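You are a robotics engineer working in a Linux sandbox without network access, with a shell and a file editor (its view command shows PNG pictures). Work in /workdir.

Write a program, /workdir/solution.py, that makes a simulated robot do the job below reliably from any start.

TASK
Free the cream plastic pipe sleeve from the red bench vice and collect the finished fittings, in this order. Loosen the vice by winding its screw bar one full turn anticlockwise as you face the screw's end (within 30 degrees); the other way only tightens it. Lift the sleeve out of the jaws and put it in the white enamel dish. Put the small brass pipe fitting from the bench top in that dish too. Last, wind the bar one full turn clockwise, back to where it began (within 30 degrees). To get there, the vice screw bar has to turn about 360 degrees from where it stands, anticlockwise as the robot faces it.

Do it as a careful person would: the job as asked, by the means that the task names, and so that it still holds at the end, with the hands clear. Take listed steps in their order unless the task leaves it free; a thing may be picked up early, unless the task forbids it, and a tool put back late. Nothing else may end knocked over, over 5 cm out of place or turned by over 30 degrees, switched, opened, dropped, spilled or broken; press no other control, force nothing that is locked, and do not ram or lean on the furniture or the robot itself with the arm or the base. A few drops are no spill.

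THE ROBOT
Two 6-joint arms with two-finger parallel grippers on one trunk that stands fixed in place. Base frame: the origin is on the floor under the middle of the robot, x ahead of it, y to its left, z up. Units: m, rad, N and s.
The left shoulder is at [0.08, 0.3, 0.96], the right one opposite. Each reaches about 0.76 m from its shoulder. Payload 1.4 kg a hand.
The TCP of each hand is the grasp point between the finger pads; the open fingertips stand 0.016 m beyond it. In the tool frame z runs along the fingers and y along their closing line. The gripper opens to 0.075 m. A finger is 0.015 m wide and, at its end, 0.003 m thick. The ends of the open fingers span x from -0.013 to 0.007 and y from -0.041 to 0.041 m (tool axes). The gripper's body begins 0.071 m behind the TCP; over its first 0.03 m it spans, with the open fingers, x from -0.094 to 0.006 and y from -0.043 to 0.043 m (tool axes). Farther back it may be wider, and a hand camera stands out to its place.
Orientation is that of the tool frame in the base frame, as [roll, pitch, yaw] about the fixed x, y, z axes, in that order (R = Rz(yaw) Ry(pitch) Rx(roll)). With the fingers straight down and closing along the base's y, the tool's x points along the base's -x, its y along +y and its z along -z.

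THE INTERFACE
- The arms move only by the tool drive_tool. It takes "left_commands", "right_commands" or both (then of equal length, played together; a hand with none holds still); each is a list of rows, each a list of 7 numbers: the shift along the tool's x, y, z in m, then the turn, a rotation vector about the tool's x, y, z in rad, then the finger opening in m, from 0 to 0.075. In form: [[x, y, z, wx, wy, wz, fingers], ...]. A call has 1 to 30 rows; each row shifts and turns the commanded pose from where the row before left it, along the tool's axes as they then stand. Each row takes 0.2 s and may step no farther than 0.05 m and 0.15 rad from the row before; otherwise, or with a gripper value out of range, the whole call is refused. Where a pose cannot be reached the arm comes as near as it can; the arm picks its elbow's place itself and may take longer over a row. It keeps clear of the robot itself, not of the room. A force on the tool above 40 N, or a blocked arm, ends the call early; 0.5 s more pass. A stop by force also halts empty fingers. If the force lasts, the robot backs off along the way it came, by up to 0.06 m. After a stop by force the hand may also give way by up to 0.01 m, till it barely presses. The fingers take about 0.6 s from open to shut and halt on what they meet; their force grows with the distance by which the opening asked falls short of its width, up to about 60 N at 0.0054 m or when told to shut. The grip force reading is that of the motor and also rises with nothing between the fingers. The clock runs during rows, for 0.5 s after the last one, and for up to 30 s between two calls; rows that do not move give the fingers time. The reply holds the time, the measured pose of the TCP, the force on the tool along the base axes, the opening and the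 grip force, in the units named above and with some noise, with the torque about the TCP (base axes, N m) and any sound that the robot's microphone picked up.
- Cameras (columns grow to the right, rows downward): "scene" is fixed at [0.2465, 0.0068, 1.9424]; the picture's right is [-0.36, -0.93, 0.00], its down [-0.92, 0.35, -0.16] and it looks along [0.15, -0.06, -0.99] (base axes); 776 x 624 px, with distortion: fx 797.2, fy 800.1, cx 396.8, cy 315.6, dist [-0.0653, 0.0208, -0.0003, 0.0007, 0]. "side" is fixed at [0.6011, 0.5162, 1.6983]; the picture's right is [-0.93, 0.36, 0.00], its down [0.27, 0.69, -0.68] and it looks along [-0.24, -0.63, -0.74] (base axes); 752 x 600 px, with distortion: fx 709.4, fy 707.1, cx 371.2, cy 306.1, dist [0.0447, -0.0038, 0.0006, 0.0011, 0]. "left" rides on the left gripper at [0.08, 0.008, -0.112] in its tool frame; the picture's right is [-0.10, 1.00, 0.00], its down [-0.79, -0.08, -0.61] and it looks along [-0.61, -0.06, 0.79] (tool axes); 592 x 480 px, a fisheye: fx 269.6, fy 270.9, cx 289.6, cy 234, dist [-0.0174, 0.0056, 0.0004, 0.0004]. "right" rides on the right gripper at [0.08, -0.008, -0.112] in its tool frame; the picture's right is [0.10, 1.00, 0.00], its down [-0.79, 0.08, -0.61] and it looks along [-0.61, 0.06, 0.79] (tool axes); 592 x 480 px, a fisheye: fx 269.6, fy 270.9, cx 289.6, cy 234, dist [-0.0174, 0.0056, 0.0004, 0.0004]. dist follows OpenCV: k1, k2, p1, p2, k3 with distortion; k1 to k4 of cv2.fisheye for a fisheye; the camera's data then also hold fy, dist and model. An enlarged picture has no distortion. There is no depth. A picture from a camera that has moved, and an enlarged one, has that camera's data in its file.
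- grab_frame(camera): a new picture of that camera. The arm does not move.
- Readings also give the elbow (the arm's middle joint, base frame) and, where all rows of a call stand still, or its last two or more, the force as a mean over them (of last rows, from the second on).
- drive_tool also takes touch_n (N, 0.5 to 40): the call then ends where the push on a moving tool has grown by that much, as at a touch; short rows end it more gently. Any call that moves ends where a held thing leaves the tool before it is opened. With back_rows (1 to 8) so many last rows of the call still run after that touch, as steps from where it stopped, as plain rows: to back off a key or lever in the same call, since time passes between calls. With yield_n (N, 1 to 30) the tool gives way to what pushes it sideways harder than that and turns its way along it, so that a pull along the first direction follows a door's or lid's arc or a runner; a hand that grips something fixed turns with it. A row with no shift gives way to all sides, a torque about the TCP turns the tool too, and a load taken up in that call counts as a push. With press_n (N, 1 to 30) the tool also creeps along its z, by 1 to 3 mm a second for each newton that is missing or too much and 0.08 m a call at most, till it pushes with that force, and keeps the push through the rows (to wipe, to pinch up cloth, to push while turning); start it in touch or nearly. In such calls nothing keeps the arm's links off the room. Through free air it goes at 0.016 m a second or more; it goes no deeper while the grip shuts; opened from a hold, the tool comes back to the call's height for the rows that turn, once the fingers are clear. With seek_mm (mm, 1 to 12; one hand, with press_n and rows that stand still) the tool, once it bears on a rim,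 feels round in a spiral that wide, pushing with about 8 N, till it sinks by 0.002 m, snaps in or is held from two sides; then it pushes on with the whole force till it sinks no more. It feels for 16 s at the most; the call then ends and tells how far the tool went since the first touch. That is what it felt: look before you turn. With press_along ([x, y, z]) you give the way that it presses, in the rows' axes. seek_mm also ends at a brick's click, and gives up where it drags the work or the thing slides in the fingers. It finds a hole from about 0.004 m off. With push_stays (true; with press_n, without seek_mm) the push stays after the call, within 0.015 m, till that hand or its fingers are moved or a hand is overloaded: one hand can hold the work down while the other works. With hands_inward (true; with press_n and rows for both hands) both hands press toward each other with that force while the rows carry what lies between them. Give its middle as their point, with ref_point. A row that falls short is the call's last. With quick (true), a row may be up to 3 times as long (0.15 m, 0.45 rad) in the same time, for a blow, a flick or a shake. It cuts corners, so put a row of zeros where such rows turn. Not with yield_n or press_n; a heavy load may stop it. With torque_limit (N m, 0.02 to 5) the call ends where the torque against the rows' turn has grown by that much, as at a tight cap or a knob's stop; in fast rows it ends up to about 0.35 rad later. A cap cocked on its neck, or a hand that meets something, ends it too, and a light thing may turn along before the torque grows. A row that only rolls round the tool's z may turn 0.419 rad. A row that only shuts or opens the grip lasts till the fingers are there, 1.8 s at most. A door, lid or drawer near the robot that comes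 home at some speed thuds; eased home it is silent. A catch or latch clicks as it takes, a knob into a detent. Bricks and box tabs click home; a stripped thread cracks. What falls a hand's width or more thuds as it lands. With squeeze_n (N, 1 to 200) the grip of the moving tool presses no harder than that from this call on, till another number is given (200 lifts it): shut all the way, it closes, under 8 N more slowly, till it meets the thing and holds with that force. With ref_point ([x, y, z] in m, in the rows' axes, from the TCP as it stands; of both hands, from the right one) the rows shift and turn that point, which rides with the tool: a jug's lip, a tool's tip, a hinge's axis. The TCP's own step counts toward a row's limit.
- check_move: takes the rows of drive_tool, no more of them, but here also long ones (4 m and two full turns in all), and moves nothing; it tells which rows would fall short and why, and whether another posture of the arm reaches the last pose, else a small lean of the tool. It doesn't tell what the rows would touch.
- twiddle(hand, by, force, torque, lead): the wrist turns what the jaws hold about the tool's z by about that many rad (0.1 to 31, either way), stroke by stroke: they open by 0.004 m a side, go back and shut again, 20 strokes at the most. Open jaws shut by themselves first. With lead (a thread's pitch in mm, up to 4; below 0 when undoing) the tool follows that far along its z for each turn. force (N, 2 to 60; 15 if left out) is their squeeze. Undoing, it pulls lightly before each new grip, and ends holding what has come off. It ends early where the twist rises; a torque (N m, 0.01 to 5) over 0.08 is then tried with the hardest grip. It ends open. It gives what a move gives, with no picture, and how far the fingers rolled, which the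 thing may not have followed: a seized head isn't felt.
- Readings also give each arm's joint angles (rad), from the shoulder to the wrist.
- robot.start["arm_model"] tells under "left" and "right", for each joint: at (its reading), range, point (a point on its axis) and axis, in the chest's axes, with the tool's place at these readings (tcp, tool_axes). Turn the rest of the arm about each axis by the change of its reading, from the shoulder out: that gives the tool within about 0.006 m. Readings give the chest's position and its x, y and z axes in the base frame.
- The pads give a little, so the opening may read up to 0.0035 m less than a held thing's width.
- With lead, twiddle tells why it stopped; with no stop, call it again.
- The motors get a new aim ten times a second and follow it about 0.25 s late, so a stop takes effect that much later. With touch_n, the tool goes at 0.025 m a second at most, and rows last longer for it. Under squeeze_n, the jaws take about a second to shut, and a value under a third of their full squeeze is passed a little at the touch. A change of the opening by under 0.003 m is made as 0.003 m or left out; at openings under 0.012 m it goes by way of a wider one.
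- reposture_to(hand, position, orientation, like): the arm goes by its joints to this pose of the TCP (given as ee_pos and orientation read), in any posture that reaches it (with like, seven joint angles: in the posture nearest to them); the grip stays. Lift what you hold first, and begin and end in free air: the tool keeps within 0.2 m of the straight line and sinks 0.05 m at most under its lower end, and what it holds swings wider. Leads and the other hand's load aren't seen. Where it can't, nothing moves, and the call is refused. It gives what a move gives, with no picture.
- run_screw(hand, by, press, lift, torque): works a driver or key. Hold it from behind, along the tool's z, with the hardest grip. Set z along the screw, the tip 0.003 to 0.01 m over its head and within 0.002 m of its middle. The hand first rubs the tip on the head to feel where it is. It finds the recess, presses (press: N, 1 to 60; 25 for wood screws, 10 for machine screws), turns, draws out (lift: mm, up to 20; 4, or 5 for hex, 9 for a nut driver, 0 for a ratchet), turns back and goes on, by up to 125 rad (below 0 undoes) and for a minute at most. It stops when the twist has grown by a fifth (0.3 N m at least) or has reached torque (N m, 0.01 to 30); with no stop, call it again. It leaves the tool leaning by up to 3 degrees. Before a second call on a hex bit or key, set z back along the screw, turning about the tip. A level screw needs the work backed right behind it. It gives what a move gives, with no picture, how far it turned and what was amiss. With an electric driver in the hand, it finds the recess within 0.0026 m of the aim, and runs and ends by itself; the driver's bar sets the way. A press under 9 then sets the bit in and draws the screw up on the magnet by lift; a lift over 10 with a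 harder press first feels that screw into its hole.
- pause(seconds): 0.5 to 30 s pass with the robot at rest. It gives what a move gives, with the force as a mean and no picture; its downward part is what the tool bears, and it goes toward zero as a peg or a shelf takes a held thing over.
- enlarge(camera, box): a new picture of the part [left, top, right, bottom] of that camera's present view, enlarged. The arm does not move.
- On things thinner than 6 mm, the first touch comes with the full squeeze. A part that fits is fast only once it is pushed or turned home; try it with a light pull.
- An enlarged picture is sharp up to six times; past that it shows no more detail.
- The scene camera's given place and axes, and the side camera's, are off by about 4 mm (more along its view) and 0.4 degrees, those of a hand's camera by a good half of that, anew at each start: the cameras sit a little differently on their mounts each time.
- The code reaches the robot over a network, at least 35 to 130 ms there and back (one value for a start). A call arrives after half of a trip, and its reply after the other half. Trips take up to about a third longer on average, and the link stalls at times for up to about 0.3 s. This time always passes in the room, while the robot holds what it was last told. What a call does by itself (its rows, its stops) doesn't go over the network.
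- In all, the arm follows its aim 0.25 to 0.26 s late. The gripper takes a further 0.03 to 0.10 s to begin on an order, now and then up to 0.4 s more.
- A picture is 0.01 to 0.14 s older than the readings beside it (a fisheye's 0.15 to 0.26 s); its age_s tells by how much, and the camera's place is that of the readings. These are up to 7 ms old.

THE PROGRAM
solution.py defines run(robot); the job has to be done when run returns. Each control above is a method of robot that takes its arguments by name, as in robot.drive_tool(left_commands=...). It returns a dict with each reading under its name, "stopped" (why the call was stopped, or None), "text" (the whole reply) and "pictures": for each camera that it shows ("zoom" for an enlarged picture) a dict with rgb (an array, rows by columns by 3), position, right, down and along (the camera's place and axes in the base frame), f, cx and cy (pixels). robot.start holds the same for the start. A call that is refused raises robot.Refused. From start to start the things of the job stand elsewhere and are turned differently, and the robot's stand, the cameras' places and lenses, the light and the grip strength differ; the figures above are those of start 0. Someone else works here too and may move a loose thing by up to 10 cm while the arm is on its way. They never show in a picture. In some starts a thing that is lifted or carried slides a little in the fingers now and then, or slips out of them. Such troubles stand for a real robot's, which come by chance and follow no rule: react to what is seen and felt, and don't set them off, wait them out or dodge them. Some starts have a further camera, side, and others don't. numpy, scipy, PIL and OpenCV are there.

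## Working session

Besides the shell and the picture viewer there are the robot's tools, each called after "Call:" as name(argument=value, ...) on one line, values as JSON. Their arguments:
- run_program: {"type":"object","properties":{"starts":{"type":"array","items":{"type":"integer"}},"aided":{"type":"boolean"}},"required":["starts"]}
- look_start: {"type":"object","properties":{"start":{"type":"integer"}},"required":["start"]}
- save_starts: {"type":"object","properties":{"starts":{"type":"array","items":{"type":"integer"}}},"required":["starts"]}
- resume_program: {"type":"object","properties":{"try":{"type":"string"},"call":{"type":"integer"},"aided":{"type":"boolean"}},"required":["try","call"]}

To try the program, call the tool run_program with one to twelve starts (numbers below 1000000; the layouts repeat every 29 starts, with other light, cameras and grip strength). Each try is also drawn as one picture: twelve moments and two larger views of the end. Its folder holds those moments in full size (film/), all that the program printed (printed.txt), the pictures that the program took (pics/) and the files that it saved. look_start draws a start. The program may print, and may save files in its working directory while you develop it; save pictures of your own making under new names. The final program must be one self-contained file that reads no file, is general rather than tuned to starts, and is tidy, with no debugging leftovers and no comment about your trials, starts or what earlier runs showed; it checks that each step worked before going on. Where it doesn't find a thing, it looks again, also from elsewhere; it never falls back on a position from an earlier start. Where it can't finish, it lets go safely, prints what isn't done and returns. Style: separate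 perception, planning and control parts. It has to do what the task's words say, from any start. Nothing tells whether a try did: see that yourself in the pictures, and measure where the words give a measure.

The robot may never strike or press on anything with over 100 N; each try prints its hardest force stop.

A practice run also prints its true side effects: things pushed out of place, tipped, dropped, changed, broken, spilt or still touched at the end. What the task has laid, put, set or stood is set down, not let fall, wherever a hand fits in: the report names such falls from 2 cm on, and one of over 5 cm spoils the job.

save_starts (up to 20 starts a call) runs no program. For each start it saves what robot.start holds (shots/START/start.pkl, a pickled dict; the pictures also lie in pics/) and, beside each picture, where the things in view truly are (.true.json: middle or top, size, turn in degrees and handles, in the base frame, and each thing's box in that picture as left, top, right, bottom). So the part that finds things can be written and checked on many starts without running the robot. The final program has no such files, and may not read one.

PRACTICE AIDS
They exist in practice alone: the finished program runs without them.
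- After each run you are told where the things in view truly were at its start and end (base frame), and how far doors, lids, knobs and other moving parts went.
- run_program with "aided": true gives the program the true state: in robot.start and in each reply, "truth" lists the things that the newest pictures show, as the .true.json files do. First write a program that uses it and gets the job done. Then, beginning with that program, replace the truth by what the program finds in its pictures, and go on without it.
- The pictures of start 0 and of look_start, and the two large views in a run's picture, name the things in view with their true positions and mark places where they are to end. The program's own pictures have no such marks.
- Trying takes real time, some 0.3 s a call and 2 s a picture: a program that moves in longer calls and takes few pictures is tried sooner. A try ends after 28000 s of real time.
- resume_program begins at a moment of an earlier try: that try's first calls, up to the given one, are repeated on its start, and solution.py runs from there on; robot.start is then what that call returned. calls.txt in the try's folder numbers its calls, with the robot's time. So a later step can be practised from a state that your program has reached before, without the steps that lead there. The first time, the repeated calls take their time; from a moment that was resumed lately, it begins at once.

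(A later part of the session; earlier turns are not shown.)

```bash
cd /workdir && cat src/b_see.py
```

```text
# ======================================================================================
# Perception
# ======================================================================================

class View:
    """A picture with its camera."""

    def __init__(self, picture):
        self.rgb = np.asarray(picture["rgb"])
        axes = np.column_stack([picture["right"], picture["down"], picture["along"]])
        self.pose = Pose(np.array(picture["position"], float), rotation(rotation_vector(axes)))
        self.focal = np.array([picture["f"], picture.get("fy", picture["f"])], float)
        self.centre = np.array([picture["cx"], picture["cy"]], float)
        self.dist = np.array(picture.get("dist", np.zeros(5)), float)
        self.fisheye = picture.get("model") == "fisheye"
        self.size = np.array(self.rgb.shape[1::-1])
        self.hidden = np.zeros(self.rgb.shape[:2], np.uint8)
        if self.fisheye:
            self.hidden[:] = 1
            cv2.circle(self.hidden, tuple(map(int, self.centre)), int(1.08 * self.focal[0]), 0, -1)

    def project(self, points):
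        local, k = self.pose.inward(points), self.dist
        if self.fisheye:
            angle = np.arctan2(length(local[..., :2]), local[..., 2])
            bent = angle * np.polyval([*k[3::-1], 1], angle ** 2)
            return unit(local[..., :2]) * bent[..., None] * self.focal + self.centre
        x, y = (local[..., i] / np.maximum(local[..., 2], 0.01) for i in (0, 1))
        r2 = np.minimum(x * x + y * y, 1.5)
        gain = 1 + r2 * (k[0] + r2 * (k[1] + r2 * k[4]))
        bent = [x * gain + 2 * k[2] * x * y + k[3] * (r2 + 2 * x * x),
                y * gain + 2 * k[3] * x * y + k[2] * (r2 + 2 * y * y)]
        return np.stack(bent, axis=-1) * self.focal + self.centre

    def on_level(self, pixels, level):
        """Where the rays of these pixels meet a level plane."""
        plane = ((np.asarray(pixels, float) - self.centre) / self.focal).reshape(-1, 1, 2)
        undistort = cv2.fisheye.undistortPoints if self.fisheye else cv2.undistortPoints
        plane = undistort(plane, np.eye(3), self.dist)[:, 0]
        rays = np.column_stack([plane, np.ones(len(plane))]) @ self.pose.axes.T
        points = self.pose.position + rays * (level - self.pose.position[2]) / rays[:, 2:]
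        return points.reshape(np.shape(pixels)[:-1] + (3,))

    def scale_at(self, point):
        """Pixels to the metre."""
        local = self.pose.inward(point)
        return self.focal[0] / np.maximum(length(local) if self.fisheye else local[..., 2], 0.01)

    def hide(self, balls):
        """Leave out what these balls of the robot cover."""
        balls = balls[length(balls[:, :3] - self.pose.position) > 0.09]
        radii = (balls[:, 3] + 0.003) * self.scale_at(balls[:, :3])
        for pixel, radius in zip(self.project(balls[:, :3]), radii):
            cv2.circle(self.hidden, tuple(map(int, pixel)), int(radius), 1, -1)

    def sample(self, image, pixels):
        """Values of a one-channel image; NaN where the view shows nothing."""
        where = [pixels[..., 1], pixels[..., 0]]
        values = ndimage.map_coordinates(image, where, order=1, cval=np.nan)
        return np.where(ndimage.map_coordinates(self.hidden, where, order=0), np.nan, values)

    @cached_property
    def smooth(self):
        return cv2.GaussianBlur(self.rgb.astype(np.float32), (0, 0), 0.8)


def red_paint(view):
    r, g, b = cv2.split(view.smooth)
    return ramp((r - g - 1.5 * np.abs(g - b)) / (r + 15), 0, 0.4)


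def wood_colour(view, vice):
    """The colour of the bench top in this view; it stands in for light and colour cast."""
    grid = [[x, y, Vice.FOOT] for x in np.arange(*Vice.BENCH_X, 0.01)
            for y in np.arange(*Vice.BENCH_Y, 0.01)]
    pixels = view.project(vice.frame.outward(grid))
    colours = np.column_stack([view.sample(channel, pixels) for channel in cv2.split(view.smooth)])
    r, g, b = np.nan_to_num(colours).T
    brown = (r > 1.08 * g) & (r < 1.7 * g) & (g > 1.1 * b) & (g > 30)
    if brown.sum() < 10:
        raise Setback("the bench top is not in view")
    return np.median(colours[brown], axis=0).astype(np.float32)


class Tints:
    """How much each pixel looks like brass, something white or bare wood, from 0 to 1."""

    def __init__(self, rgb, wood):
        red, self.green, self.blue = cv2.split(np.log((rgb + 5) / (wood + 5)))
        self.redder, self.yellower = red - self.green, self.green - self.blue

    @cached_property
    def brass(self):
        return ramp(self.yellower - 0.8 * np.abs(self.redder), 0.03, 0.36)

    @cached_property
    def pale(self):
        return ramp(self.blue, 0.25, 0.7) * ramp(self.yellower, -0.65, -0.5)

    @cached_property
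    def whitish(self):
        """Pale, or as colourless as a white thing in the shade."""
        return np.maximum(self.pale, 0.7 * ramp(self.yellower, -0.04, -0.2))

    @cached_property
    def wood(self):
        return (ramp(np.abs(self.redder), 0.2, 0.1) * ramp(np.abs(self.yellower), 0.24, 0.14)
                * ramp(self.green, -1.2, -0.9))


def tints_of(view, vice):
    return Tints(view.smooth, wood_colour(view, vice))


class Outline:
    """Points along the outline of convex parts, save where screens may cover it."""

    def __init__(self, view, parts, screens=()):
        self.view = view
        sight = unit(np.vstack(parts).mean(axis=0) - view.pose.position)
        across = unit(np.cross(view.pose.axes[:, 1], sight))
        eye = Pose(view.pose.position, np.column_stack([across, np.cross(sight, across), sight]))

        def flat(points):
            local = eye.inward(points)
            return view.focal[0] * local[:, :2] / np.maximum(local[:, 2:], 0.01)

        loops = [part[cv2.convexHull(flat(part).astype(np.float32), returnPoints=False)[:, 0]]
                 for part in [*parts, *screens]]
        loops = [np.vstack([loop, loop[:1]]) for loop in loops]
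        spacing = max(2.0, np.ptp(flat(np.vstack(parts)), axis=0).max() / 70)
        points, tangents = [], []
        for loop in loops[:len(parts)]:
            run = np.append(0, np.cumsum(length(np.diff(flat(loop), axis=0))))
            marks = np.arange(spacing / 2, run[-1], spacing)
            along = np.column_stack([np.interp(marks, run, values) for values in loop.T])
            free = np.ones(len(marks), bool)
            for other in loops:
                if other is not loop:
                    corners = flat(other)
                    outward = unit(np.diff(corners, axis=0)[:, ::-1] * [1, -1])
                    outside = flat(along) @ outward.T - np.sum(corners[:-1] * outward, axis=1)
                    free &= outside.max(axis=1) > 1
            points.append(along[free])
            tangents.append(unit(np.diff(loop, axis=0))[np.searchsorted(run, marks[free]) - 1])
        self.points = np.vstack(points)
        self.pixels = view.project(self.points)
        ahead = view.project(self.points + 1e-4 * np.vstack(tangents)) - self.pixels
        self.normals = unit(ahead[:, ::-1] * [1, -1])

    def best_shift(self, image, reach):
        """The pixel shift within reach that best parts bright inside from dark outside."""
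        step = max(1.0, reach / 14)
        offsets = np.arange(-reach, reach + step / 2, step)
        shifts = np.stack(np.meshgrid(offsets, offsets), axis=-1).reshape(-1, 1, 2)
        inner, outer = (self.view.sample(image, self.pixels + shifts + side * self.normals)
                        for side in (-step - 1, step + 1))
        contrast = np.nan_to_num(inner - outer).mean(axis=1)
        return shifts[contrast.argmax(), 0], contrast.max()

    def edges(self, image, reach, shift):
        """For each point: the nearest clear edge, whether there is one, whether it is in view."""
        offsets = np.arange(-reach - 2, reach + 2.1, 0.5)
        lines = (self.pixels + shift)[:, None] + offsets[:, None] * self.normals[:, None]
        profile = self.view.sample(image, lines)
        seen = ~np.isnan(profile).any(axis=1)
        drop, offsets = np.nan_to_num(profile[:, :-8] - profile[:, 8:]), offsets[4:-4]
        best = (drop * (1 - 0.3 * np.abs(offsets) / reach)).argmax(axis=1)
        strength = drop[np.arange(len(drop)), best]
        near = np.abs(offsets - offsets[best, None]) <= 2
        weights = near * np.maximum(drop - 0.5 * strength[:, None], 1e-6)
        offset = weights @ offsets / weights.sum(axis=1)
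        return self.pixels + shift + offset[:, None] * self.normals, seen & (strength > 0.25), seen


@dataclass
class Fit:
    """A turn about a pivot, then a shift; match is the share of an outline that was found."""
    pivot: np.ndarray
    motion: np.ndarray
    covariance: np.ndarray = None
    match: float = 0.0

    @classmethod
    def expected(cls, pivot, shifts, turns):
        """No motion, give or take these three shifts and three turns."""
        return cls(pivot, np.zeros(6), np.diag(np.maximum([*shifts, *turns], 1e-5) ** 2))

    @property
    def turning(self):
        return rotation(self.motion[3:])

    def carry(self, points):
        return (points - self.pivot) @ self.turning.T + self.pivot + self.motion[:3]


def fit_outline(view, image, parts, screens, prior, search):
    """Move a shape till its outline lies on the edge of a bright patch in the image.

    prior is what is known of that motion so far; search is how far to the side to look.
    """
    fit, pivot = replace(prior), prior.pivot
    stiffness = np.linalg.inv(prior.covariance)
    scale = view.scale_at(np.vstack(parts).mean(axis=0))
    tolerance = max(1.5, 0.001 * scale)

    def outline_now():
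        return Outline(view, [fit.carry(p) for p in parts], [fit.carry(p) for p in screens])

    shift, _ = outline_now().best_shift(image, search * scale)
    for reach in np.round(tolerance * np.array([7, 5, 4, 3, 2, 2])):
        outline = outline_now()
        edges, found, seen = outline.edges(image, reach, shift)
        if found.sum() < 10:
            return replace(prior, match=0.0)
        points = (outline.points[found] - pivot - fit.motion[:3]) @ fit.turning + pivot
        edges, normals, shift = edges[found], outline.normals[found], 0

        def misses(motion):
            return np.sum((view.project(Fit(pivot, motion).carry(points)) - edges) * normals, 1)

        for _ in range(5):
            miss = misses(fit.motion)
            slopes = np.array([misses(fit.motion + 1e-5 * e) - miss for e in np.eye(6)]) / 1e-5
            width = max(reach / 4, 1.5 * np.median(np.abs(miss)))
            weights = 12 / len(miss) / (width ** 2 + miss ** 2)
            pull = slopes @ (weights * miss) + stiffness @ (fit.motion - prior.motion)
            fit.covariance = np.linalg.inv((slopes * weights) @ slopes.T + stiffness)
            fit.motion = fit.motion - fit.covariance @ pull
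        close = np.abs(misses(fit.motion)) < tolerance
        fit.match = close.sum() / max(seen.sum(), 0.5 * len(seen))
    change = fit.motion - prior.motion
    return fit if change @ stiffness @ change < 25 else replace(prior, match=0.0)


def peaks(image, floor, apart, most):
    """(column, row) of the highest points above floor that lie this far apart."""
    image, found = np.nan_to_num(image).astype(np.float32), []
    while len(found) < most:
        _, top, _, place = cv2.minMaxLoc(image)
        if top <= floor:
            break
        found.append(place)
        cv2.circle(image, place, int(apart), floor - 1, -1)
    return found


def refine_vice(view, vice, search):
    prior = Fit.expected(vice.frame.outward(0.12 * X), [0.05, 0.05, 0.03], [0, 0, 0.2])
    fit = fit_outline(view, red_paint(view), vice.castings(), vice.steelwork(), prior, search)
    frame = Pose(fit.carry(vice.frame.position), fit.turning @ vice.frame.axes)
    return replace(vice, frame=frame), fit.match


def spot_vice(view, level):
    """The red thing near this level that looks most like the vice, and how well it matches."""
    paint = red_paint(view)
    scale = view.scale_at(view.on_level(view.centre, level))
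    guesses = []
    for pixel in peaks(cv2.GaussianBlur(paint, (0, 0), 0.04 * scale), 0.2, 0.09 * scale, 5):
        middle = view.on_level(pixel, level)
        for yaw in np.arange(-90, 91, 7.5) * DEG:
            vice = Vice(Pose(middle - turn(Z, yaw) @ (0.13 * X), turn(Z, yaw)))
            outline = Outline(view, vice.castings(), vice.steelwork())
            shift, contrast = outline.best_shift(paint, 0.06 * scale)
            vice.frame = vice.frame.moved(view.on_level(pixel + shift, level) - middle)
            guesses.append((contrast, vice))
    guesses.sort(key=lambda guess: -guess[0])
    fits = [refine_vice(view, vice, 0.015) for _, vice in guesses[:4]]
    return max(fits, key=lambda fit: fit[1], default=(None, 0.0))


class BenchPlan:
    """A view redrawn as a plan of the bench, to pick out things by colour and size."""
    CELL = 0.002

    def __init__(self, view, vice, height):
        self.view, self.vice = view, vice
        xs, ys = (np.arange(low - 0.04, high, self.CELL)
                  for low, high in (Vice.BENCH_X, Vice.BENCH_Y))
        grid = np.stack(np.meshgrid(xs, ys, Vice.FOOT + height), axis=-1)[:, :, 0]
        self.points = vice.frame.outward(grid)
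        self.pixels = view.project(self.points)

    def redraw(self, image):
        return self.view.sample(image, self.pixels).astype(np.float32)

    def places(self, response, floor, apart, most):
        """The highest points of a response that lie over the bench."""
        response = np.where(self.vice.beyond_bench(self.points) < 0.005, response, floor)
        return [self.points[row, column]
                for column, row in peaks(response, floor, apart / self.CELL, most)]

    def patches(self, image, radius, floor, most):
        """Middles of round patches of this radius."""
        cells = radius / self.CELL
        reach = int(1.6 * cells)
        away = np.hypot(*np.mgrid[-reach:reach + 1, -reach:reach + 1]) / cells
        disc, surround = away < 0.9, (away > 1.25) & (away < 1.6)
        kernel = disc / disc.sum() - surround / surround.sum()
        response = cv2.filter2D(np.nan_to_num(self.redraw(image)), -1, kernel,
                                borderType=cv2.BORDER_CONSTANT)
        return self.places(response, floor, 1.6 * radius, most)


def unexplained(view, bench):
    """1 in the pixels that show none of the things of the job, else 0."""
    parts = bench.vice.castings() + bench.vice.steelwork()
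    for thing in bench.loose_things():
        parts += thing.parts()
    mask = np.ones(view.hidden.shape, np.float32)
    for part in parts:
        corners = cv2.convexHull(view.project(part).astype(np.int32))
        cv2.fillConvexPoly(mask, corners, 0)
        cv2.polylines(mask, [corners], True, 0, 7)
    return mask


def find_bulbs(view, bench):
    """White blobs as wide as a bulb's globe, also where they are only partly in view."""
    plan = BenchPlan(view, bench.vice, Bench.BULB_MIDDLE)
    pale = plan.redraw(tints_of(view, bench.vice).pale * unexplained(view, bench))
    depth = ndimage.distance_transform_edt(~(pale < 0.5)) * plan.CELL
    solid = ndimage.binary_erosion(pale > 0.5, iterations=4)
    return plan.places(depth * solid, 0.019, 1.5 * Bench.BULB_RADIUS, 8)


def find_clutter(view, bench):
    plan = BenchPlan(view, bench.vice, 0.01)
    covered = plan.redraw((1 - tints_of(view, bench.vice).wood) * unexplained(view, bench)) > 0.7
    covered &= bench.vice.beyond_bench(plan.points) < -0.02
    return plan.points[::3, ::3][ndimage.binary_opening(covered, iterations=3)[::3, ::3]]


def refine_dish(view, vice, dish):
    prior = Fit.expected(dish.foot, [0.05, 0.05, 0.008 * view.fisheye], [0, 0, 0])
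    fit = fit_outline(view, tints_of(view, vice).pale, dish.parts(), [], prior, 0.025)
    return Dish(fit.carry(dish.foot)), fit.match


def refine_nipple(view, vice, place):
    """The brass fitting near this place, lying or standing, and how well it matches."""
    brass = tints_of(view, vice).brass
    upright = view.on_level(view.project(place), place[2] + NIPPLE.span / 2 - NIPPLE.radius)
    guesses = [Fitting(NIPPLE, place, turn(Z, yaw) @ X) for yaw in np.arange(0, 180, 15) * DEG]
    guesses.append(Fitting(NIPPLE, upright, Z))
    reach = 0.012 * view.scale_at(place)
    guess = max(guesses, key=lambda g: Outline(view, g.parts()).best_shift(brass, reach)[1])
    prior = Fit.expected(guess.centre, [0.02, 0.02, 0], [0, 0, 0.3])
    fit = fit_outline(view, brass, guess.parts(), [], prior, 0.012)
    return Fitting(NIPPLE, fit.carry(guess.centre), fit.turning @ guess.axis), fit.match


def read_bar(view, vice, doubt):
    """By how much the bar stands anticlockwise of where it is thought to, and how clearly."""
    hub = vice.slide.position
    errors = np.arange(-doubt, doubt, 0.5 * DEG)
    radii = np.concatenate([side * np.linspace(0.02, 0.066, 24) for side in (-1, 1)])
    spokes = vice.spoke(vice.bar_angle + errors)[:, None]
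    middles = hub + radii[:, None] * spokes
    across = unit(np.cross(spokes, hub - view.pose.position))
    shades = cv2.split(np.log(view.smooth + 20))

    def colour(offset):
        pixels = view.project(middles + offset * Vice.BAR_RADIUS * across)
        return np.stack([view.sample(shade, pixels) for shade in shades], axis=-1)

    first, second = (ramp(length(colour(0.7 * side) - colour(1.3 * side)), 0.03, 0.35)
                     for side in (-1, 1))
    grey = ramp(np.ptp(colour(0), axis=-1), 0.5, 0.2)
    evidence = (first + second) / 2 * (0.3 + 0.7 * grey)
    score = np.nansum(evidence, axis=1) / np.maximum(np.sum(~np.isnan(evidence), axis=1), 24)
    score = ndimage.gaussian_filter1d(score, 1.5)
    return errors[score.argmax()], score.max()




class Eyes:
    """Takes the pictures, keeps the map up to date and places the hands on it."""
    GOOD_MATCH, SURE_MATCH = 0.5, 0.65

    def __init__(self, robot, hands):
        self.robot, self.hands = robot, hands
        self.fixed = [name for name in ("scene", "side") if name in robot.start["pictures"]]
        self.shifts = {name: np.zeros(3) for name in self.fixed}
        self.bench = None

    def view(self, camera, box=None):
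        if box is None:
            view = View(self.robot.grab_frame(camera=camera)["pictures"][camera])
        else:
            view = View(self.robot.enlarge(camera=camera, box=box)["pictures"]["zoom"])
        if camera in self.fixed:
            view.pose = view.pose.moved(self.shifts[camera])
        else:
            hand = self.hands[camera]
            view.pose = Pose(hand.pose.outward(hand.reading.inward(view.pose.position)),
                             hand.pose.axes @ hand.reading.axes.T @ view.pose.axes)
        for hand in self.hands.values():
            view.hide(hand.balls())
        return view

    def close_up(self, camera, view, point, reach):
        """An enlarged view of the surroundings of a point; a hand's camera is close enough."""
        if camera not in self.fixed:
            return view
        half = min(reach * view.scale_at(point), view.size.min() / 2)
        middle = np.clip(view.project(point), half, view.size - half)
        return self.view(camera, [int(value) for value in (*(middle - half), *(middle + half))])

    def best(self, fits):
        """The first thing that matches very well, else the best that matches well, or None."""
        best, best_match = None, self.GOOD_MATCH
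        for thing, match in fits:
            if match > best_match:
                best, best_match = thing, match
            if match > self.SURE_MATCH:
                break
        return best

    def find_vice(self):
        """Begin the map, from the first fixed camera that shows the vice."""
        for camera in self.fixed:
            view = self.view(camera)
            vice, _ = spot_vice(view, self.robot.start["chest position"][2])
            if vice is not None:
                near = self.close_up(camera, view, vice.frame.outward(0.11 * X), 0.16)
                vice = self.best([refine_vice(near, vice, 0.01)])
            if vice is not None:
                self.bench = Bench(vice)
                self.note_obstacles(view)
                return True
        return False

    def note_obstacles(self, view):
        """Take over what the view shows of them, and keep those that it does not show."""
        bench = self.bench

        def renewed(old, new):
            old = np.reshape(old, (-1, 3))
            return [*old[np.isnan(view.sample(view.smooth[..., 0], view.project(old)))], *new]

        bench.bulbs = renewed(bench.bulbs, find_bulbs(view, bench))
        bench.clutter = renewed(bench.clutter, find_clutter(view, bench))

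    def survey(self, camera, kinds):
        """Add the dish and these fittings to the map, where they are missing from it."""
        bench, view = self.bench, self.view(camera)
        if camera == "side":
            fit = self.fit(view, bench.vice, Fit.expected(view.pose.position, [0.02] * 3, [0] * 3))
            if fit.match > self.GOOD_MATCH:
                self.shifts[camera] -= fit.motion[:3]
                view.pose = view.pose.moved(-fit.motion[:3])
        if bench.dish is None:
            bench.dish = self.best(self.dishes(camera, view))
        for kind in set(kinds) - set(bench.fittings):
            seek = self.sleeves if kind is SLEEVE else self.nipples
            fitting = self.best(seek(camera, view))
            if fitting is not None:
                bench.fittings[kind] = fitting
        if camera == "scene":
            self.note_obstacles(view)

    def dishes(self, camera, view):
        vice = self.bench.vice
        plan = BenchPlan(view, vice, Dish.RIM_HEIGHT)
        for rim in plan.patches(tints_of(view, vice).pale, Dish.RIM_RADIUS, 0.3, 3):
            yield refine_dish(view, vice, Dish(rim - Dish.RIM_HEIGHT * Z))

    def nipples(self, camera, view):
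        vice = self.bench.vice
        plan = BenchPlan(view, vice, NIPPLE.radius)
        for place in plan.patches(tints_of(view, vice).brass, 0.016, 0.2, 5):
            fitting, match = refine_nipple(self.close_up(camera, view, place, 0.11), vice, place)
            yield fitting, 1.0 if self.bench.in_dish(fitting) else match

    def sleeves(self, camera, view):
        return []

    def fit(self, view, thing, prior):
        """How a thing of the map has to move to lie where this view shows it."""
        bench = self.bench
        if view.pose.inward(bench.middle_of(thing))[2] < 0.03:
            return replace(prior, match=0.0)
        if thing is bench.vice:
            screens = [part for other in bench.loose_things() for part in other.parts()]
            return fit_outline(view, red_paint(view), thing.castings(),
                               thing.steelwork() + screens, prior, 0.04)
        tints = tints_of(view, bench.vice)
        image = tints.brass if thing is bench.fittings.get(NIPPLE) else tints.whitish
        return fit_outline(view, image, thing.parts(), [], prior, 0.03)

    def place_hand(self, hand, target):
        """Correct the hand's place on the map by how its camera sees the target and landmarks.

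        Gives the corrected view, or None if the target is not where the map has it.
        """
        view, tool, arm, bench = self.view(hand.side), hand.pose, hand.arm, self.bench
        prior = vague = Fit.expected(tool.position, [0.008] * 3, [0.04] * 3)
        for landmark in (bench.vice, bench.dish):
            if landmark is target:
                break
            fit = self.fit(view, landmark, prior)
            if fit.match > self.SURE_MATCH:
                prior = replace(fit, covariance=fit.covariance + 0.05 * vague.covariance)
        fit = self.fit(view, target, prior)
        if fit.match < self.GOOD_MATCH and prior is not vague:
            fit = self.fit(view, target, replace(vague, covariance=0.2 * vague.covariance))
        shift = arm.shift - fit.motion[:3]
        if fit.match < self.GOOD_MATCH or length(shift) > 0.04:
            return None
        arm.shift = shift
        arm.twist = arm.twist @ tool.axes.T @ fit.turning.T @ tool.axes
        view.pose = Pose(hand.pose.outward(tool.inward(view.pose.position)),
                         fit.turning.T @ view.pose.axes)
        return view
```

```bash
cd /workdir && cat src/d_plan.py src/e_control.py
```

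```text
# ======================================================================================
# Planning
# ======================================================================================

HOPELESS = 80       # a plan that costs more than this is not tried
STAND_OFF = 0.06    # length of the straight way to and from a grasp or a set-down


def shortfall(value, wanted):
    """0 where the value is as wanted or more, 1 where it is zero, and more below that."""
    return np.maximum(1 - value / wanted, 0) ** 2


def strain(room):
    return 20 * shortfall(room, 0.08) + shortfall(room, 0.4)


def minimise(cost, low, high, crowd=200):
    """Random search that breeds from its best: the best parameters and their cost."""
    random = np.random.default_rng(0)
    low, high = np.array(low, float), np.array(high, float)
    pool = np.vstack([(low + high) / 2, random.uniform(low, high, (5 * crowd, len(low)))])
    costs = cost(pool)
    for spread in np.geomspace(0.2, 0.01, 14):
        best = np.argsort(costs)[:crowd // 8]
        steps = random.normal(size=(crowd, len(low))) * random.random((crowd, len(low))) ** 2
        fresh = np.clip(pool[random.choice(best, crowd)] + 2 * spread * (high - low) * steps,
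                        low, high)
        pool, costs = np.vstack([pool[best], fresh]), np.append(costs[best], cost(fresh))
    return pool[costs.argmin()], costs.min()


def attitude(heading, tilt, roll=0.0):
    """Tool axes with the fingers raised by tilt from straight down, toward this heading."""
    return turn(Z, heading) @ turn(Y, np.pi - tilt) @ turn(Z, roll)


def tool_balls(opening, load=None):
    """The gripper, padded the more the farther from the TCP, and a load in the tool frame."""
    balls = gripper_balls(opening)
    balls[:, 3] += 0.06 * length(balls[:, [0, 2]])
    return balls if load is None else np.vstack([balls, balls_of(load.skin(), 0)])


class Obstacles:
    """Everything that one arm has to keep clear of, save the kind of fitting that it is after."""
    SHELF_FRONT, SHELF_TOP, MAST_RADIUS = 0.19, 0.885, 0.07     # the robot's own trunk

    def __init__(self, bench, other_arm, after=None):
        self.bench = bench
        self.other_arm = other_arm[other_arm[:, 3] > 0.012]
        self.vice = self.solid(bench.vice.castings() + bench.vice.steelwork())
        self.loose, self.dished = [], []
        for fitting in bench.fittings.values():
            if fitting.kind is not after:
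                group = self.dished if bench.in_dish(fitting) else self.loose
                group.append(self.solid(fitting.parts()))
        self.clutter = cKDTree(np.reshape(bench.clutter, (-1, 3))[:, :2])

    @staticmethod
    def solid(parts):
        """A function that gives the distance of points from these convex parts."""
        planes = [np.unique(ConvexHull(part).equations.round(5), axis=0) for part in parts]
        low, high = np.vstack(parts).min(axis=0), np.vstack(parts).max(axis=0)

        def gaps(points):
            gap = length(points - np.clip(points, low, high))
            near = gap < 0.08
            close = points[near].T
            gap[near] = np.min([(p[:, :3] @ close + p[:, 3:]).max(axis=0) for p in planes], axis=0)
            return gap

        return gaps

    def crowding(self, balls):
        """For each row of balls, a cost that is about 10 where they touch something."""
        bench, points = self.bench, balls[..., :3]
        beyond, height = bench.vice.beyond_bench(points), points[..., 2] - bench.vice.bench_level

        def least(gaps):
            return (gaps - balls[..., 3]).min(axis=-1)

        cost = 10 * shortfall(least(np.maximum(beyond, height)), 0.003)
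        shelf = np.maximum(points[..., 0] - self.SHELF_FRONT, points[..., 2] - self.SHELF_TOP)
        handles = np.maximum(beyond - 0.025, height + 0.1)
        solids = [shelf, handles, length(points[..., :2]) - self.MAST_RADIUS, self.vice(points),
                  cKDTree(self.other_arm[:, :3]).query(points, distance_upper_bound=0.15)[0] - 0.07]
        solids += [gaps(points) for gaps in self.loose]
        if bench.dish is not None:
            solids.append(bench.dish.gaps(points))
        for gap in map(least, solids):
            cost += 8 * shortfall(gap, 0.004) + 2 * shortfall(gap, 0.015)
        for gaps in self.dished:
            cost += 2 * shortfall(least(gaps(points)), 0.008)
        for globe in bench.bulbs:
            gap = least(length(np.maximum(points - globe, [-np.inf, -np.inf, 0])))
            gap -= Bench.BULB_RADIUS
            cost += 20 * shortfall(gap, 0.012) + 4 * shortfall(gap, 0.04)
        across = self.clutter.query(points[..., :2], distance_upper_bound=0.08)[0]
        gap = least(np.maximum(across, height - Bench.CLUTTER_HEIGHT))
        return cost + 5 * shortfall(np.maximum(gap, -0.01), 0.025)


@dataclass
class Crank:
    """The hand holds one end of the bar, pointing a fixed way, and takes it over the top."""
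    vice: Vice
    pointing: np.ndarray

    RADIUS, DEPTH, BACK, OPENING, SQUEEZE = 0.057, -0.002, 0.038, 0.042, 14
    DIP = 12 * DEG      # how far below level a stroke may begin and end

    def poses(self, angles, back=0.0):
        spokes = self.vice.spoke(angles)
        x = flattened(-spokes, self.pointing)
        z = np.broadcast_to(self.pointing, x.shape)
        return Pose(self.vice.slide.position + self.RADIUS * spokes + (self.DEPTH - back) * z,
                    np.stack([x, np.cross(z, x), z], axis=-1))

    def next_stroke(self, goal):
        """The angles between which to take an end of the bar, for winding toward the goal."""
        remaining = goal - self.vice.wound
        earliest = -np.sign(remaining) * self.DIP
        begin = (self.vice.bar_angle - earliest) % np.pi + earliest
        return begin, np.clip(begin + np.clip(remaining, -np.pi, np.pi),
                              -self.DIP, np.pi + self.DIP)

    def stroke(self, begin, end):
        """The hand's way, which follows the screw in or out."""
        angles = np.linspace(begin, end, 200)
        travel = -Vice.PITCH * (angles - begin) / (2 * np.pi)
        return self.poses(angles).moved(np.outer(travel, self.vice.frame.axes[:, 0]))

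    def angle_of(self, point):
        _, left, up = self.vice.frame.inward(point)
        return np.pi / 2 + np.arctan2(left, up)


def plan_crank(arm, obstacles, vice):
    """Point the fingers as nearly along the screw as the arm's joints allow."""
    angles = np.linspace(-Crank.DIP / 2, np.pi + Crank.DIP / 2, 13)
    plans = []
    for down in np.arange(0, 46, 3) * DEG:
        for aside in np.arange(-36, 37, 6) * DEG:
            crank = Crank(vice, vice.frame.axes @ turn(Z, aside) @ turn(Y, down) @ X)
            room = min(arm.solve(crank.poses(angles, back))[1].min() for back in (0, Crank.BACK))
            plans.append((strain(room) + (np.hypot(down, 1.5 * aside) / (20 * DEG)) ** 2, crank))
    cost, crank = min(plans, key=lambda plan: plan[0])
    joints, _ = arm.solve(crank.poses(angles, Crank.BACK))
    return cost + obstacles.crowding(arm.balls(joints, tool_balls(Crank.OPENING))).max(), crank


@dataclass
class Visit:
    """A pose of the hand, and the direction in which it leaves that pose."""
    pose: Pose
    away: np.ndarray

    def back(self, distance):
        return self.pose.moved(distance * self.away)

    def cost(self, arm, obstacles, balls):
        costs = []
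        for share in (0, 0.2, 0.5, 1):
            joints, room = arm.solve(self.back(share * STAND_OFF))
            padded = arm.balls(joints, balls) + [0, 0, 0, 0.012 * share]
            costs.append(strain(room) + obstacles.crowding(padded))
        flatness = (1 + self.pose.axes[..., 2, 2]) ** 2
        return np.max(costs, axis=0) + 0.2 * np.mean(costs, axis=0) + 4 * flatness


@dataclass
class Grasp:
    visit: Visit
    width: float
    opening: float
    load: Fitting       # in the tool frame


def plan_grasp(arm, obstacles, fitting, by_ends):
    """Take the fitting across its body, or by its ends."""
    kind = fitting.kind
    width = kind.span if by_ends else 2 * kind.radius
    opening = width + 0.026
    bearing = np.arctan2(*(fitting.centre - arm.base)[1::-1])

    def visits(choices):
        heading, tilt, roll, slant, depth, off_middle = choices.T
        axes = attitude(bearing + heading, tilt, roll)
        x, y, z = np.moveaxis(axes, -1, 0)
        held = fitting.centre + np.outer(off_middle, fitting.axis)
        return Visit(Pose(held + 0.001 * x - depth[:, None] * z, axes),
                     flattened(Z - slant[:, None] * z, y))

    def cost(choices):
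        visit = visits(choices)
        closing = visit.pose.axes[..., 1]
        along = np.clip(np.abs(closing @ fitting.axis), 0, 1)
        skew = np.arccos(along) if by_ends else np.arcsin(along)
        return (visit.cost(arm, obstacles, tool_balls(opening)) + 1.5 * by_ends
                + (skew / (8 * DEG)) ** 2 + (closing[:, 2] / 0.25) ** 2
                + ((choices[:, 4] + 0.002) / 0.008) ** 2 + (choices[:, 5] / 0.006) ** 2)

    aside = 0 if by_ends else 0.35 * kind.span
    choice, best = minimise(cost, [-1.6, 0, -2.4, 0.2, -0.006, -aside],
                            [1.6, 1.5, 2.4, 1.5, 0.009, aside])
    visit = visits(choice[None])
    pose = visit.pose[0]
    axis = Y if by_ends else flattened(fitting.axis @ pose.axes, Y)
    load = Fitting(kind, pose.inward(fitting.centre), axis)
    return best, Grasp(Visit(pose, visit.away[0]), width, opening, load)


def plan_set_down(arm, obstacles, grasp, floor, reach, dislike):
    """Set the load down within reach of this point of a floor; dislike rates the places."""
    load = grasp.load
    balls = tool_balls(grasp.width + 0.012, load)
    bearing = np.arctan2(*(floor - arm.base)[1::-1])

    def visits(choices):
        heading, tilt, roll, slant = choices[:, :4].T
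        axes = attitude(bearing + heading, tilt, roll)
        height = ((load.centre - load.skin()) @ axes[:, 2].T).max(axis=0)
        centres = floor + choices[:, 4:] + np.outer(height, Z)
        away = unit(Z - slant[:, None] * axes[..., 2])
        return Visit(Pose(centres - axes @ load.centre, axes), away), centres

    def cost(choices):
        visit, centres = visits(choices)
        fall = centres[:, 2] - floor[2] - load.kind.radius
        return visit.cost(arm, obstacles, balls) + dislike(centres) + (fall / 0.008) ** 2

    choice, best = minimise(cost, [-1.2, 0, -2.2, 0, -reach, -reach, 0.003],
                            [1.2, 1.5, 2.2, 1, reach, reach, 0.018])
    visit, centres = visits(choice[None])
    pose = visit.pose[0]
    return best, Visit(pose, visit.away[0]), Fitting(load.kind, centres[0], pose.axes @ load.axis)


def plan_into_dish(arm, obstacles, grasp, next_arm):
    """A fitting goes beyond the middle as seen from the arm, if any, that brings the next."""
    floor = obstacles.bench.dish.foot + Dish.FLOOR_HEIGHT * Z
    favourite, leeway = floor, 0.025
    if next_arm is not None:
        favourite, leeway = floor + 0.02 * flattened(floor - next_arm.base, Z), 0.008
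    return plan_set_down(arm, obstacles, grasp, floor, 0.03,
                         lambda centres: (length((centres - favourite)[:, :2]) / leeway) ** 2)


def plan_relay(arm, obstacles, grasp, next_arm):
    """Set the load down on the bench top where the other arm can take it on."""
    bench = obstacles.bench

    def dislike(centres):
        return ((length((centres - next_arm.base)[:, :2]) / 0.5) ** 6
                + 10 * shortfall(-bench.vice.beyond_bench(centres), 0.06)
                + 50 * shortfall(bench.dish.off_centre(centres), 0.13))

    return plan_set_down(arm, obstacles, grasp, bench.vice.frame.outward([0.2, 0.3, Vice.FOOT]),
                         0.25, dislike)


def plan_route(arm, obstacles, start, goal, opening, load=None):
    """A curve in the joints that keeps clear of things; a load stays low and over the bench."""
    ends = np.array([arm.solve(pose)[0] for pose in (start, goal)])
    balls, vice = tool_balls(opening, load), obstacles.bench.vice

    def curves(bulges, count):
        t = (1 - np.cos(np.linspace(0, np.pi, count)))[:, None] / 2
        early, late = (np.pad(half, [(0, 0), (0, 2)])[:, None] for half in np.hsplit(bulges, 2))
        return (1 - t) * ends[0] + t * ends[1] + 4 * t * (1 - t) * ((1 - t) * early + t * late)

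    def cost(bulges):
        joints = curves(bulges, 20)
        shape, rows = joints.shape[:2], joints.reshape(-1, 6)
        tool = arm.chain(rows)[0].position
        from_ends = np.minimum(length(tool - start.position), length(tool - goal.position))
        padded = arm.balls(rows, balls)
        padded[..., 3] += np.minimum(0.4 * from_ends, 0.02)[:, None]
        trouble = obstacles.crowding(padded) + 20 * shortfall(arm.room(rows), 0.05)
        if load is not None:
            trouble += (10 * np.maximum(tool[:, 2] - vice.bench_level, 0)
                        + 40 * np.maximum(vice.beyond_bench(tool) + 0.05, 0))
        return (trouble.reshape(shape).mean(axis=1)
                + 0.3 * length(np.diff(joints, axis=1)).sum(axis=1)
                + 2 * length(np.diff(tool.reshape(*shape, 3), axis=1)).sum(axis=1))

    bounds = np.tile([0.6, 0.9, 0.9, 0.9], 2)
    bulge, _ = minimise(cost, -bounds, bounds, crowd=32)
    return arm.chain(np.clip(curves(bulge[None], 2000)[0], arm.low, arm.high))[0]


def plan_rest(arm, vice, eye):
    """A pose high by the shoulder in which the arm hides little of the bench from this eye."""
    headings = np.arange(-40, 41, 10) * DEG
    poses = Pose(arm.base + turn(Z, headings) @ [0.2, 0, 0.18], attitude(headings, 1.0))
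    points = arm.balls(arm.solve(poses)[0], gripper_balls(0.05))[..., :3]
    shadows = eye + (points - eye) * (vice.bench_level - eye[2]) / (points[..., 2:] - eye[2])
    cover = shortfall(vice.beyond_bench(shadows).min(axis=1), 0.04)
    return poses[np.argmin(cover + np.abs(headings))]


def plan_lookout(arm, vice):
    """A pose high over the bench's edge, from which the hand's camera sees the top."""
    heading = np.arctan2(*(vice.frame.outward([0.3, 0.25, 0]) - arm.base)[1::-1])
    return Pose(arm.base + turn(Z, heading) @ [0.42, 0, 0.24], attitude(heading, 1.0))


# ======================================================================================
# Control
# ======================================================================================

class Slip(Setback):
    """The fingers have closed further on what they held."""


class Hand:
    """Drives one arm to poses on the map."""
    BRISK, STEADY, GENTLE = 0.03, 0.02, 0.008   # longest shift in a row
    LONGEST_TURN = 0.11

    def __init__(self, robot, side):
        self.robot, self.side, self.arm = robot, side, Arm(robot.start, side)
        self.reading, self.width = self.readings(robot.start)
        self.command, self.opening = self.reading, min(self.width, 0.075)
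        self.load = None    # the fitting in the fingers, in the tool frame

    def readings(self, reply):
        axes = Rotation.from_euler("xyz", reply[f"{self.side}_orientation"]).as_matrix()
        return Pose(np.array(reply[f"{self.side}_ee_pos"]), axes), reply[f"{self.side}_width"]

    @property
    def pose(self):
        return self.arm.on_map(self.reading)

    @property
    def aim(self):
        return self.arm.on_map(self.command)

    def balls(self):
        balls = gripper_balls(self.width)
        if self.load is not None:
            balls = np.vstack([balls, [*self.load.centre, 0.6 * self.load.kind.span]])
        return self.arm.balls(self.arm.solve(self.pose[None])[0], balls)[0]

    def send(self, commands, **options):
        """Rows are steps from one commanded pose to the next."""
        for first in range(0, len(commands), 30):
            rows = []
            for command in commands[first:first + 30]:
                step = self.command.motion_to(command).reshape(2, 3) @ self.command.axes
                rows.append([*step.ravel().tolist(), float(self.opening)])
                self.command = command
            reply = self.robot.drive_tool(**{f"{self.side}_commands": rows}, **options)
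            self.reading, self.width = self.readings(reply)
            if reply["stopped"]:
                self.command = self.reading
                raise (Slip if "left the tool" in reply["stopped"] else Setback)(reply["stopped"])

    def follow(self, path, pace):
        """Go along a dense row of poses, easing in and out."""
        path = self.arm.as_read(self.arm.within_reach(path))
        turns = rotation_vector(path.axes[1:] @ np.swapaxes(path.axes[:-1], 1, 2))
        run = np.cumsum(np.maximum(length(np.diff(path.position, axis=0)) / pace,
                                   length(turns) / self.LONGEST_TURN))
        strides = np.array([0.3, 0.6, *np.ones(max(int(run[-1]) - 1, 0)), 0.6, 0.35, 0.15])
        marks = np.searchsorted(run, np.cumsum(strides)[:-1] / strides.sum() * run[-1])
        self.send([path[mark] for mark in (*marks, -1)])

    def move_by(self, motion, pace=GENTLE):
        self.follow(self.aim.after(np.outer(np.linspace(0, 1, 300), motion)), pace)

    def shift_by(self, shift):
        self.move_by(np.append(shift, np.zeros(3)))

    def reach(self, goal, tolerance=0.002):
        """Go straight to the goal, then make up for what the soft joints leave wanting."""
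        self.move_by(self.pose.motion_to(goal))
        for _ in range(3):
            miss = self.pose.motion_to(goal)
            if length(miss[:3]) < tolerance:
                return
            self.move_by(miss * min(0.8, 0.005 / length(miss[:3])))
        if length(goal.position - self.pose.position) > 0.015:
            raise Setback(f"the {self.side} hand is held up")

    def open_to(self, opening):
        self.opening, self.load = min(opening, 0.075), None
        self.send([self.command])

    def squeeze(self, force):
        self.opening = 0.0
        self.send([self.command], squeeze_n=force)
```

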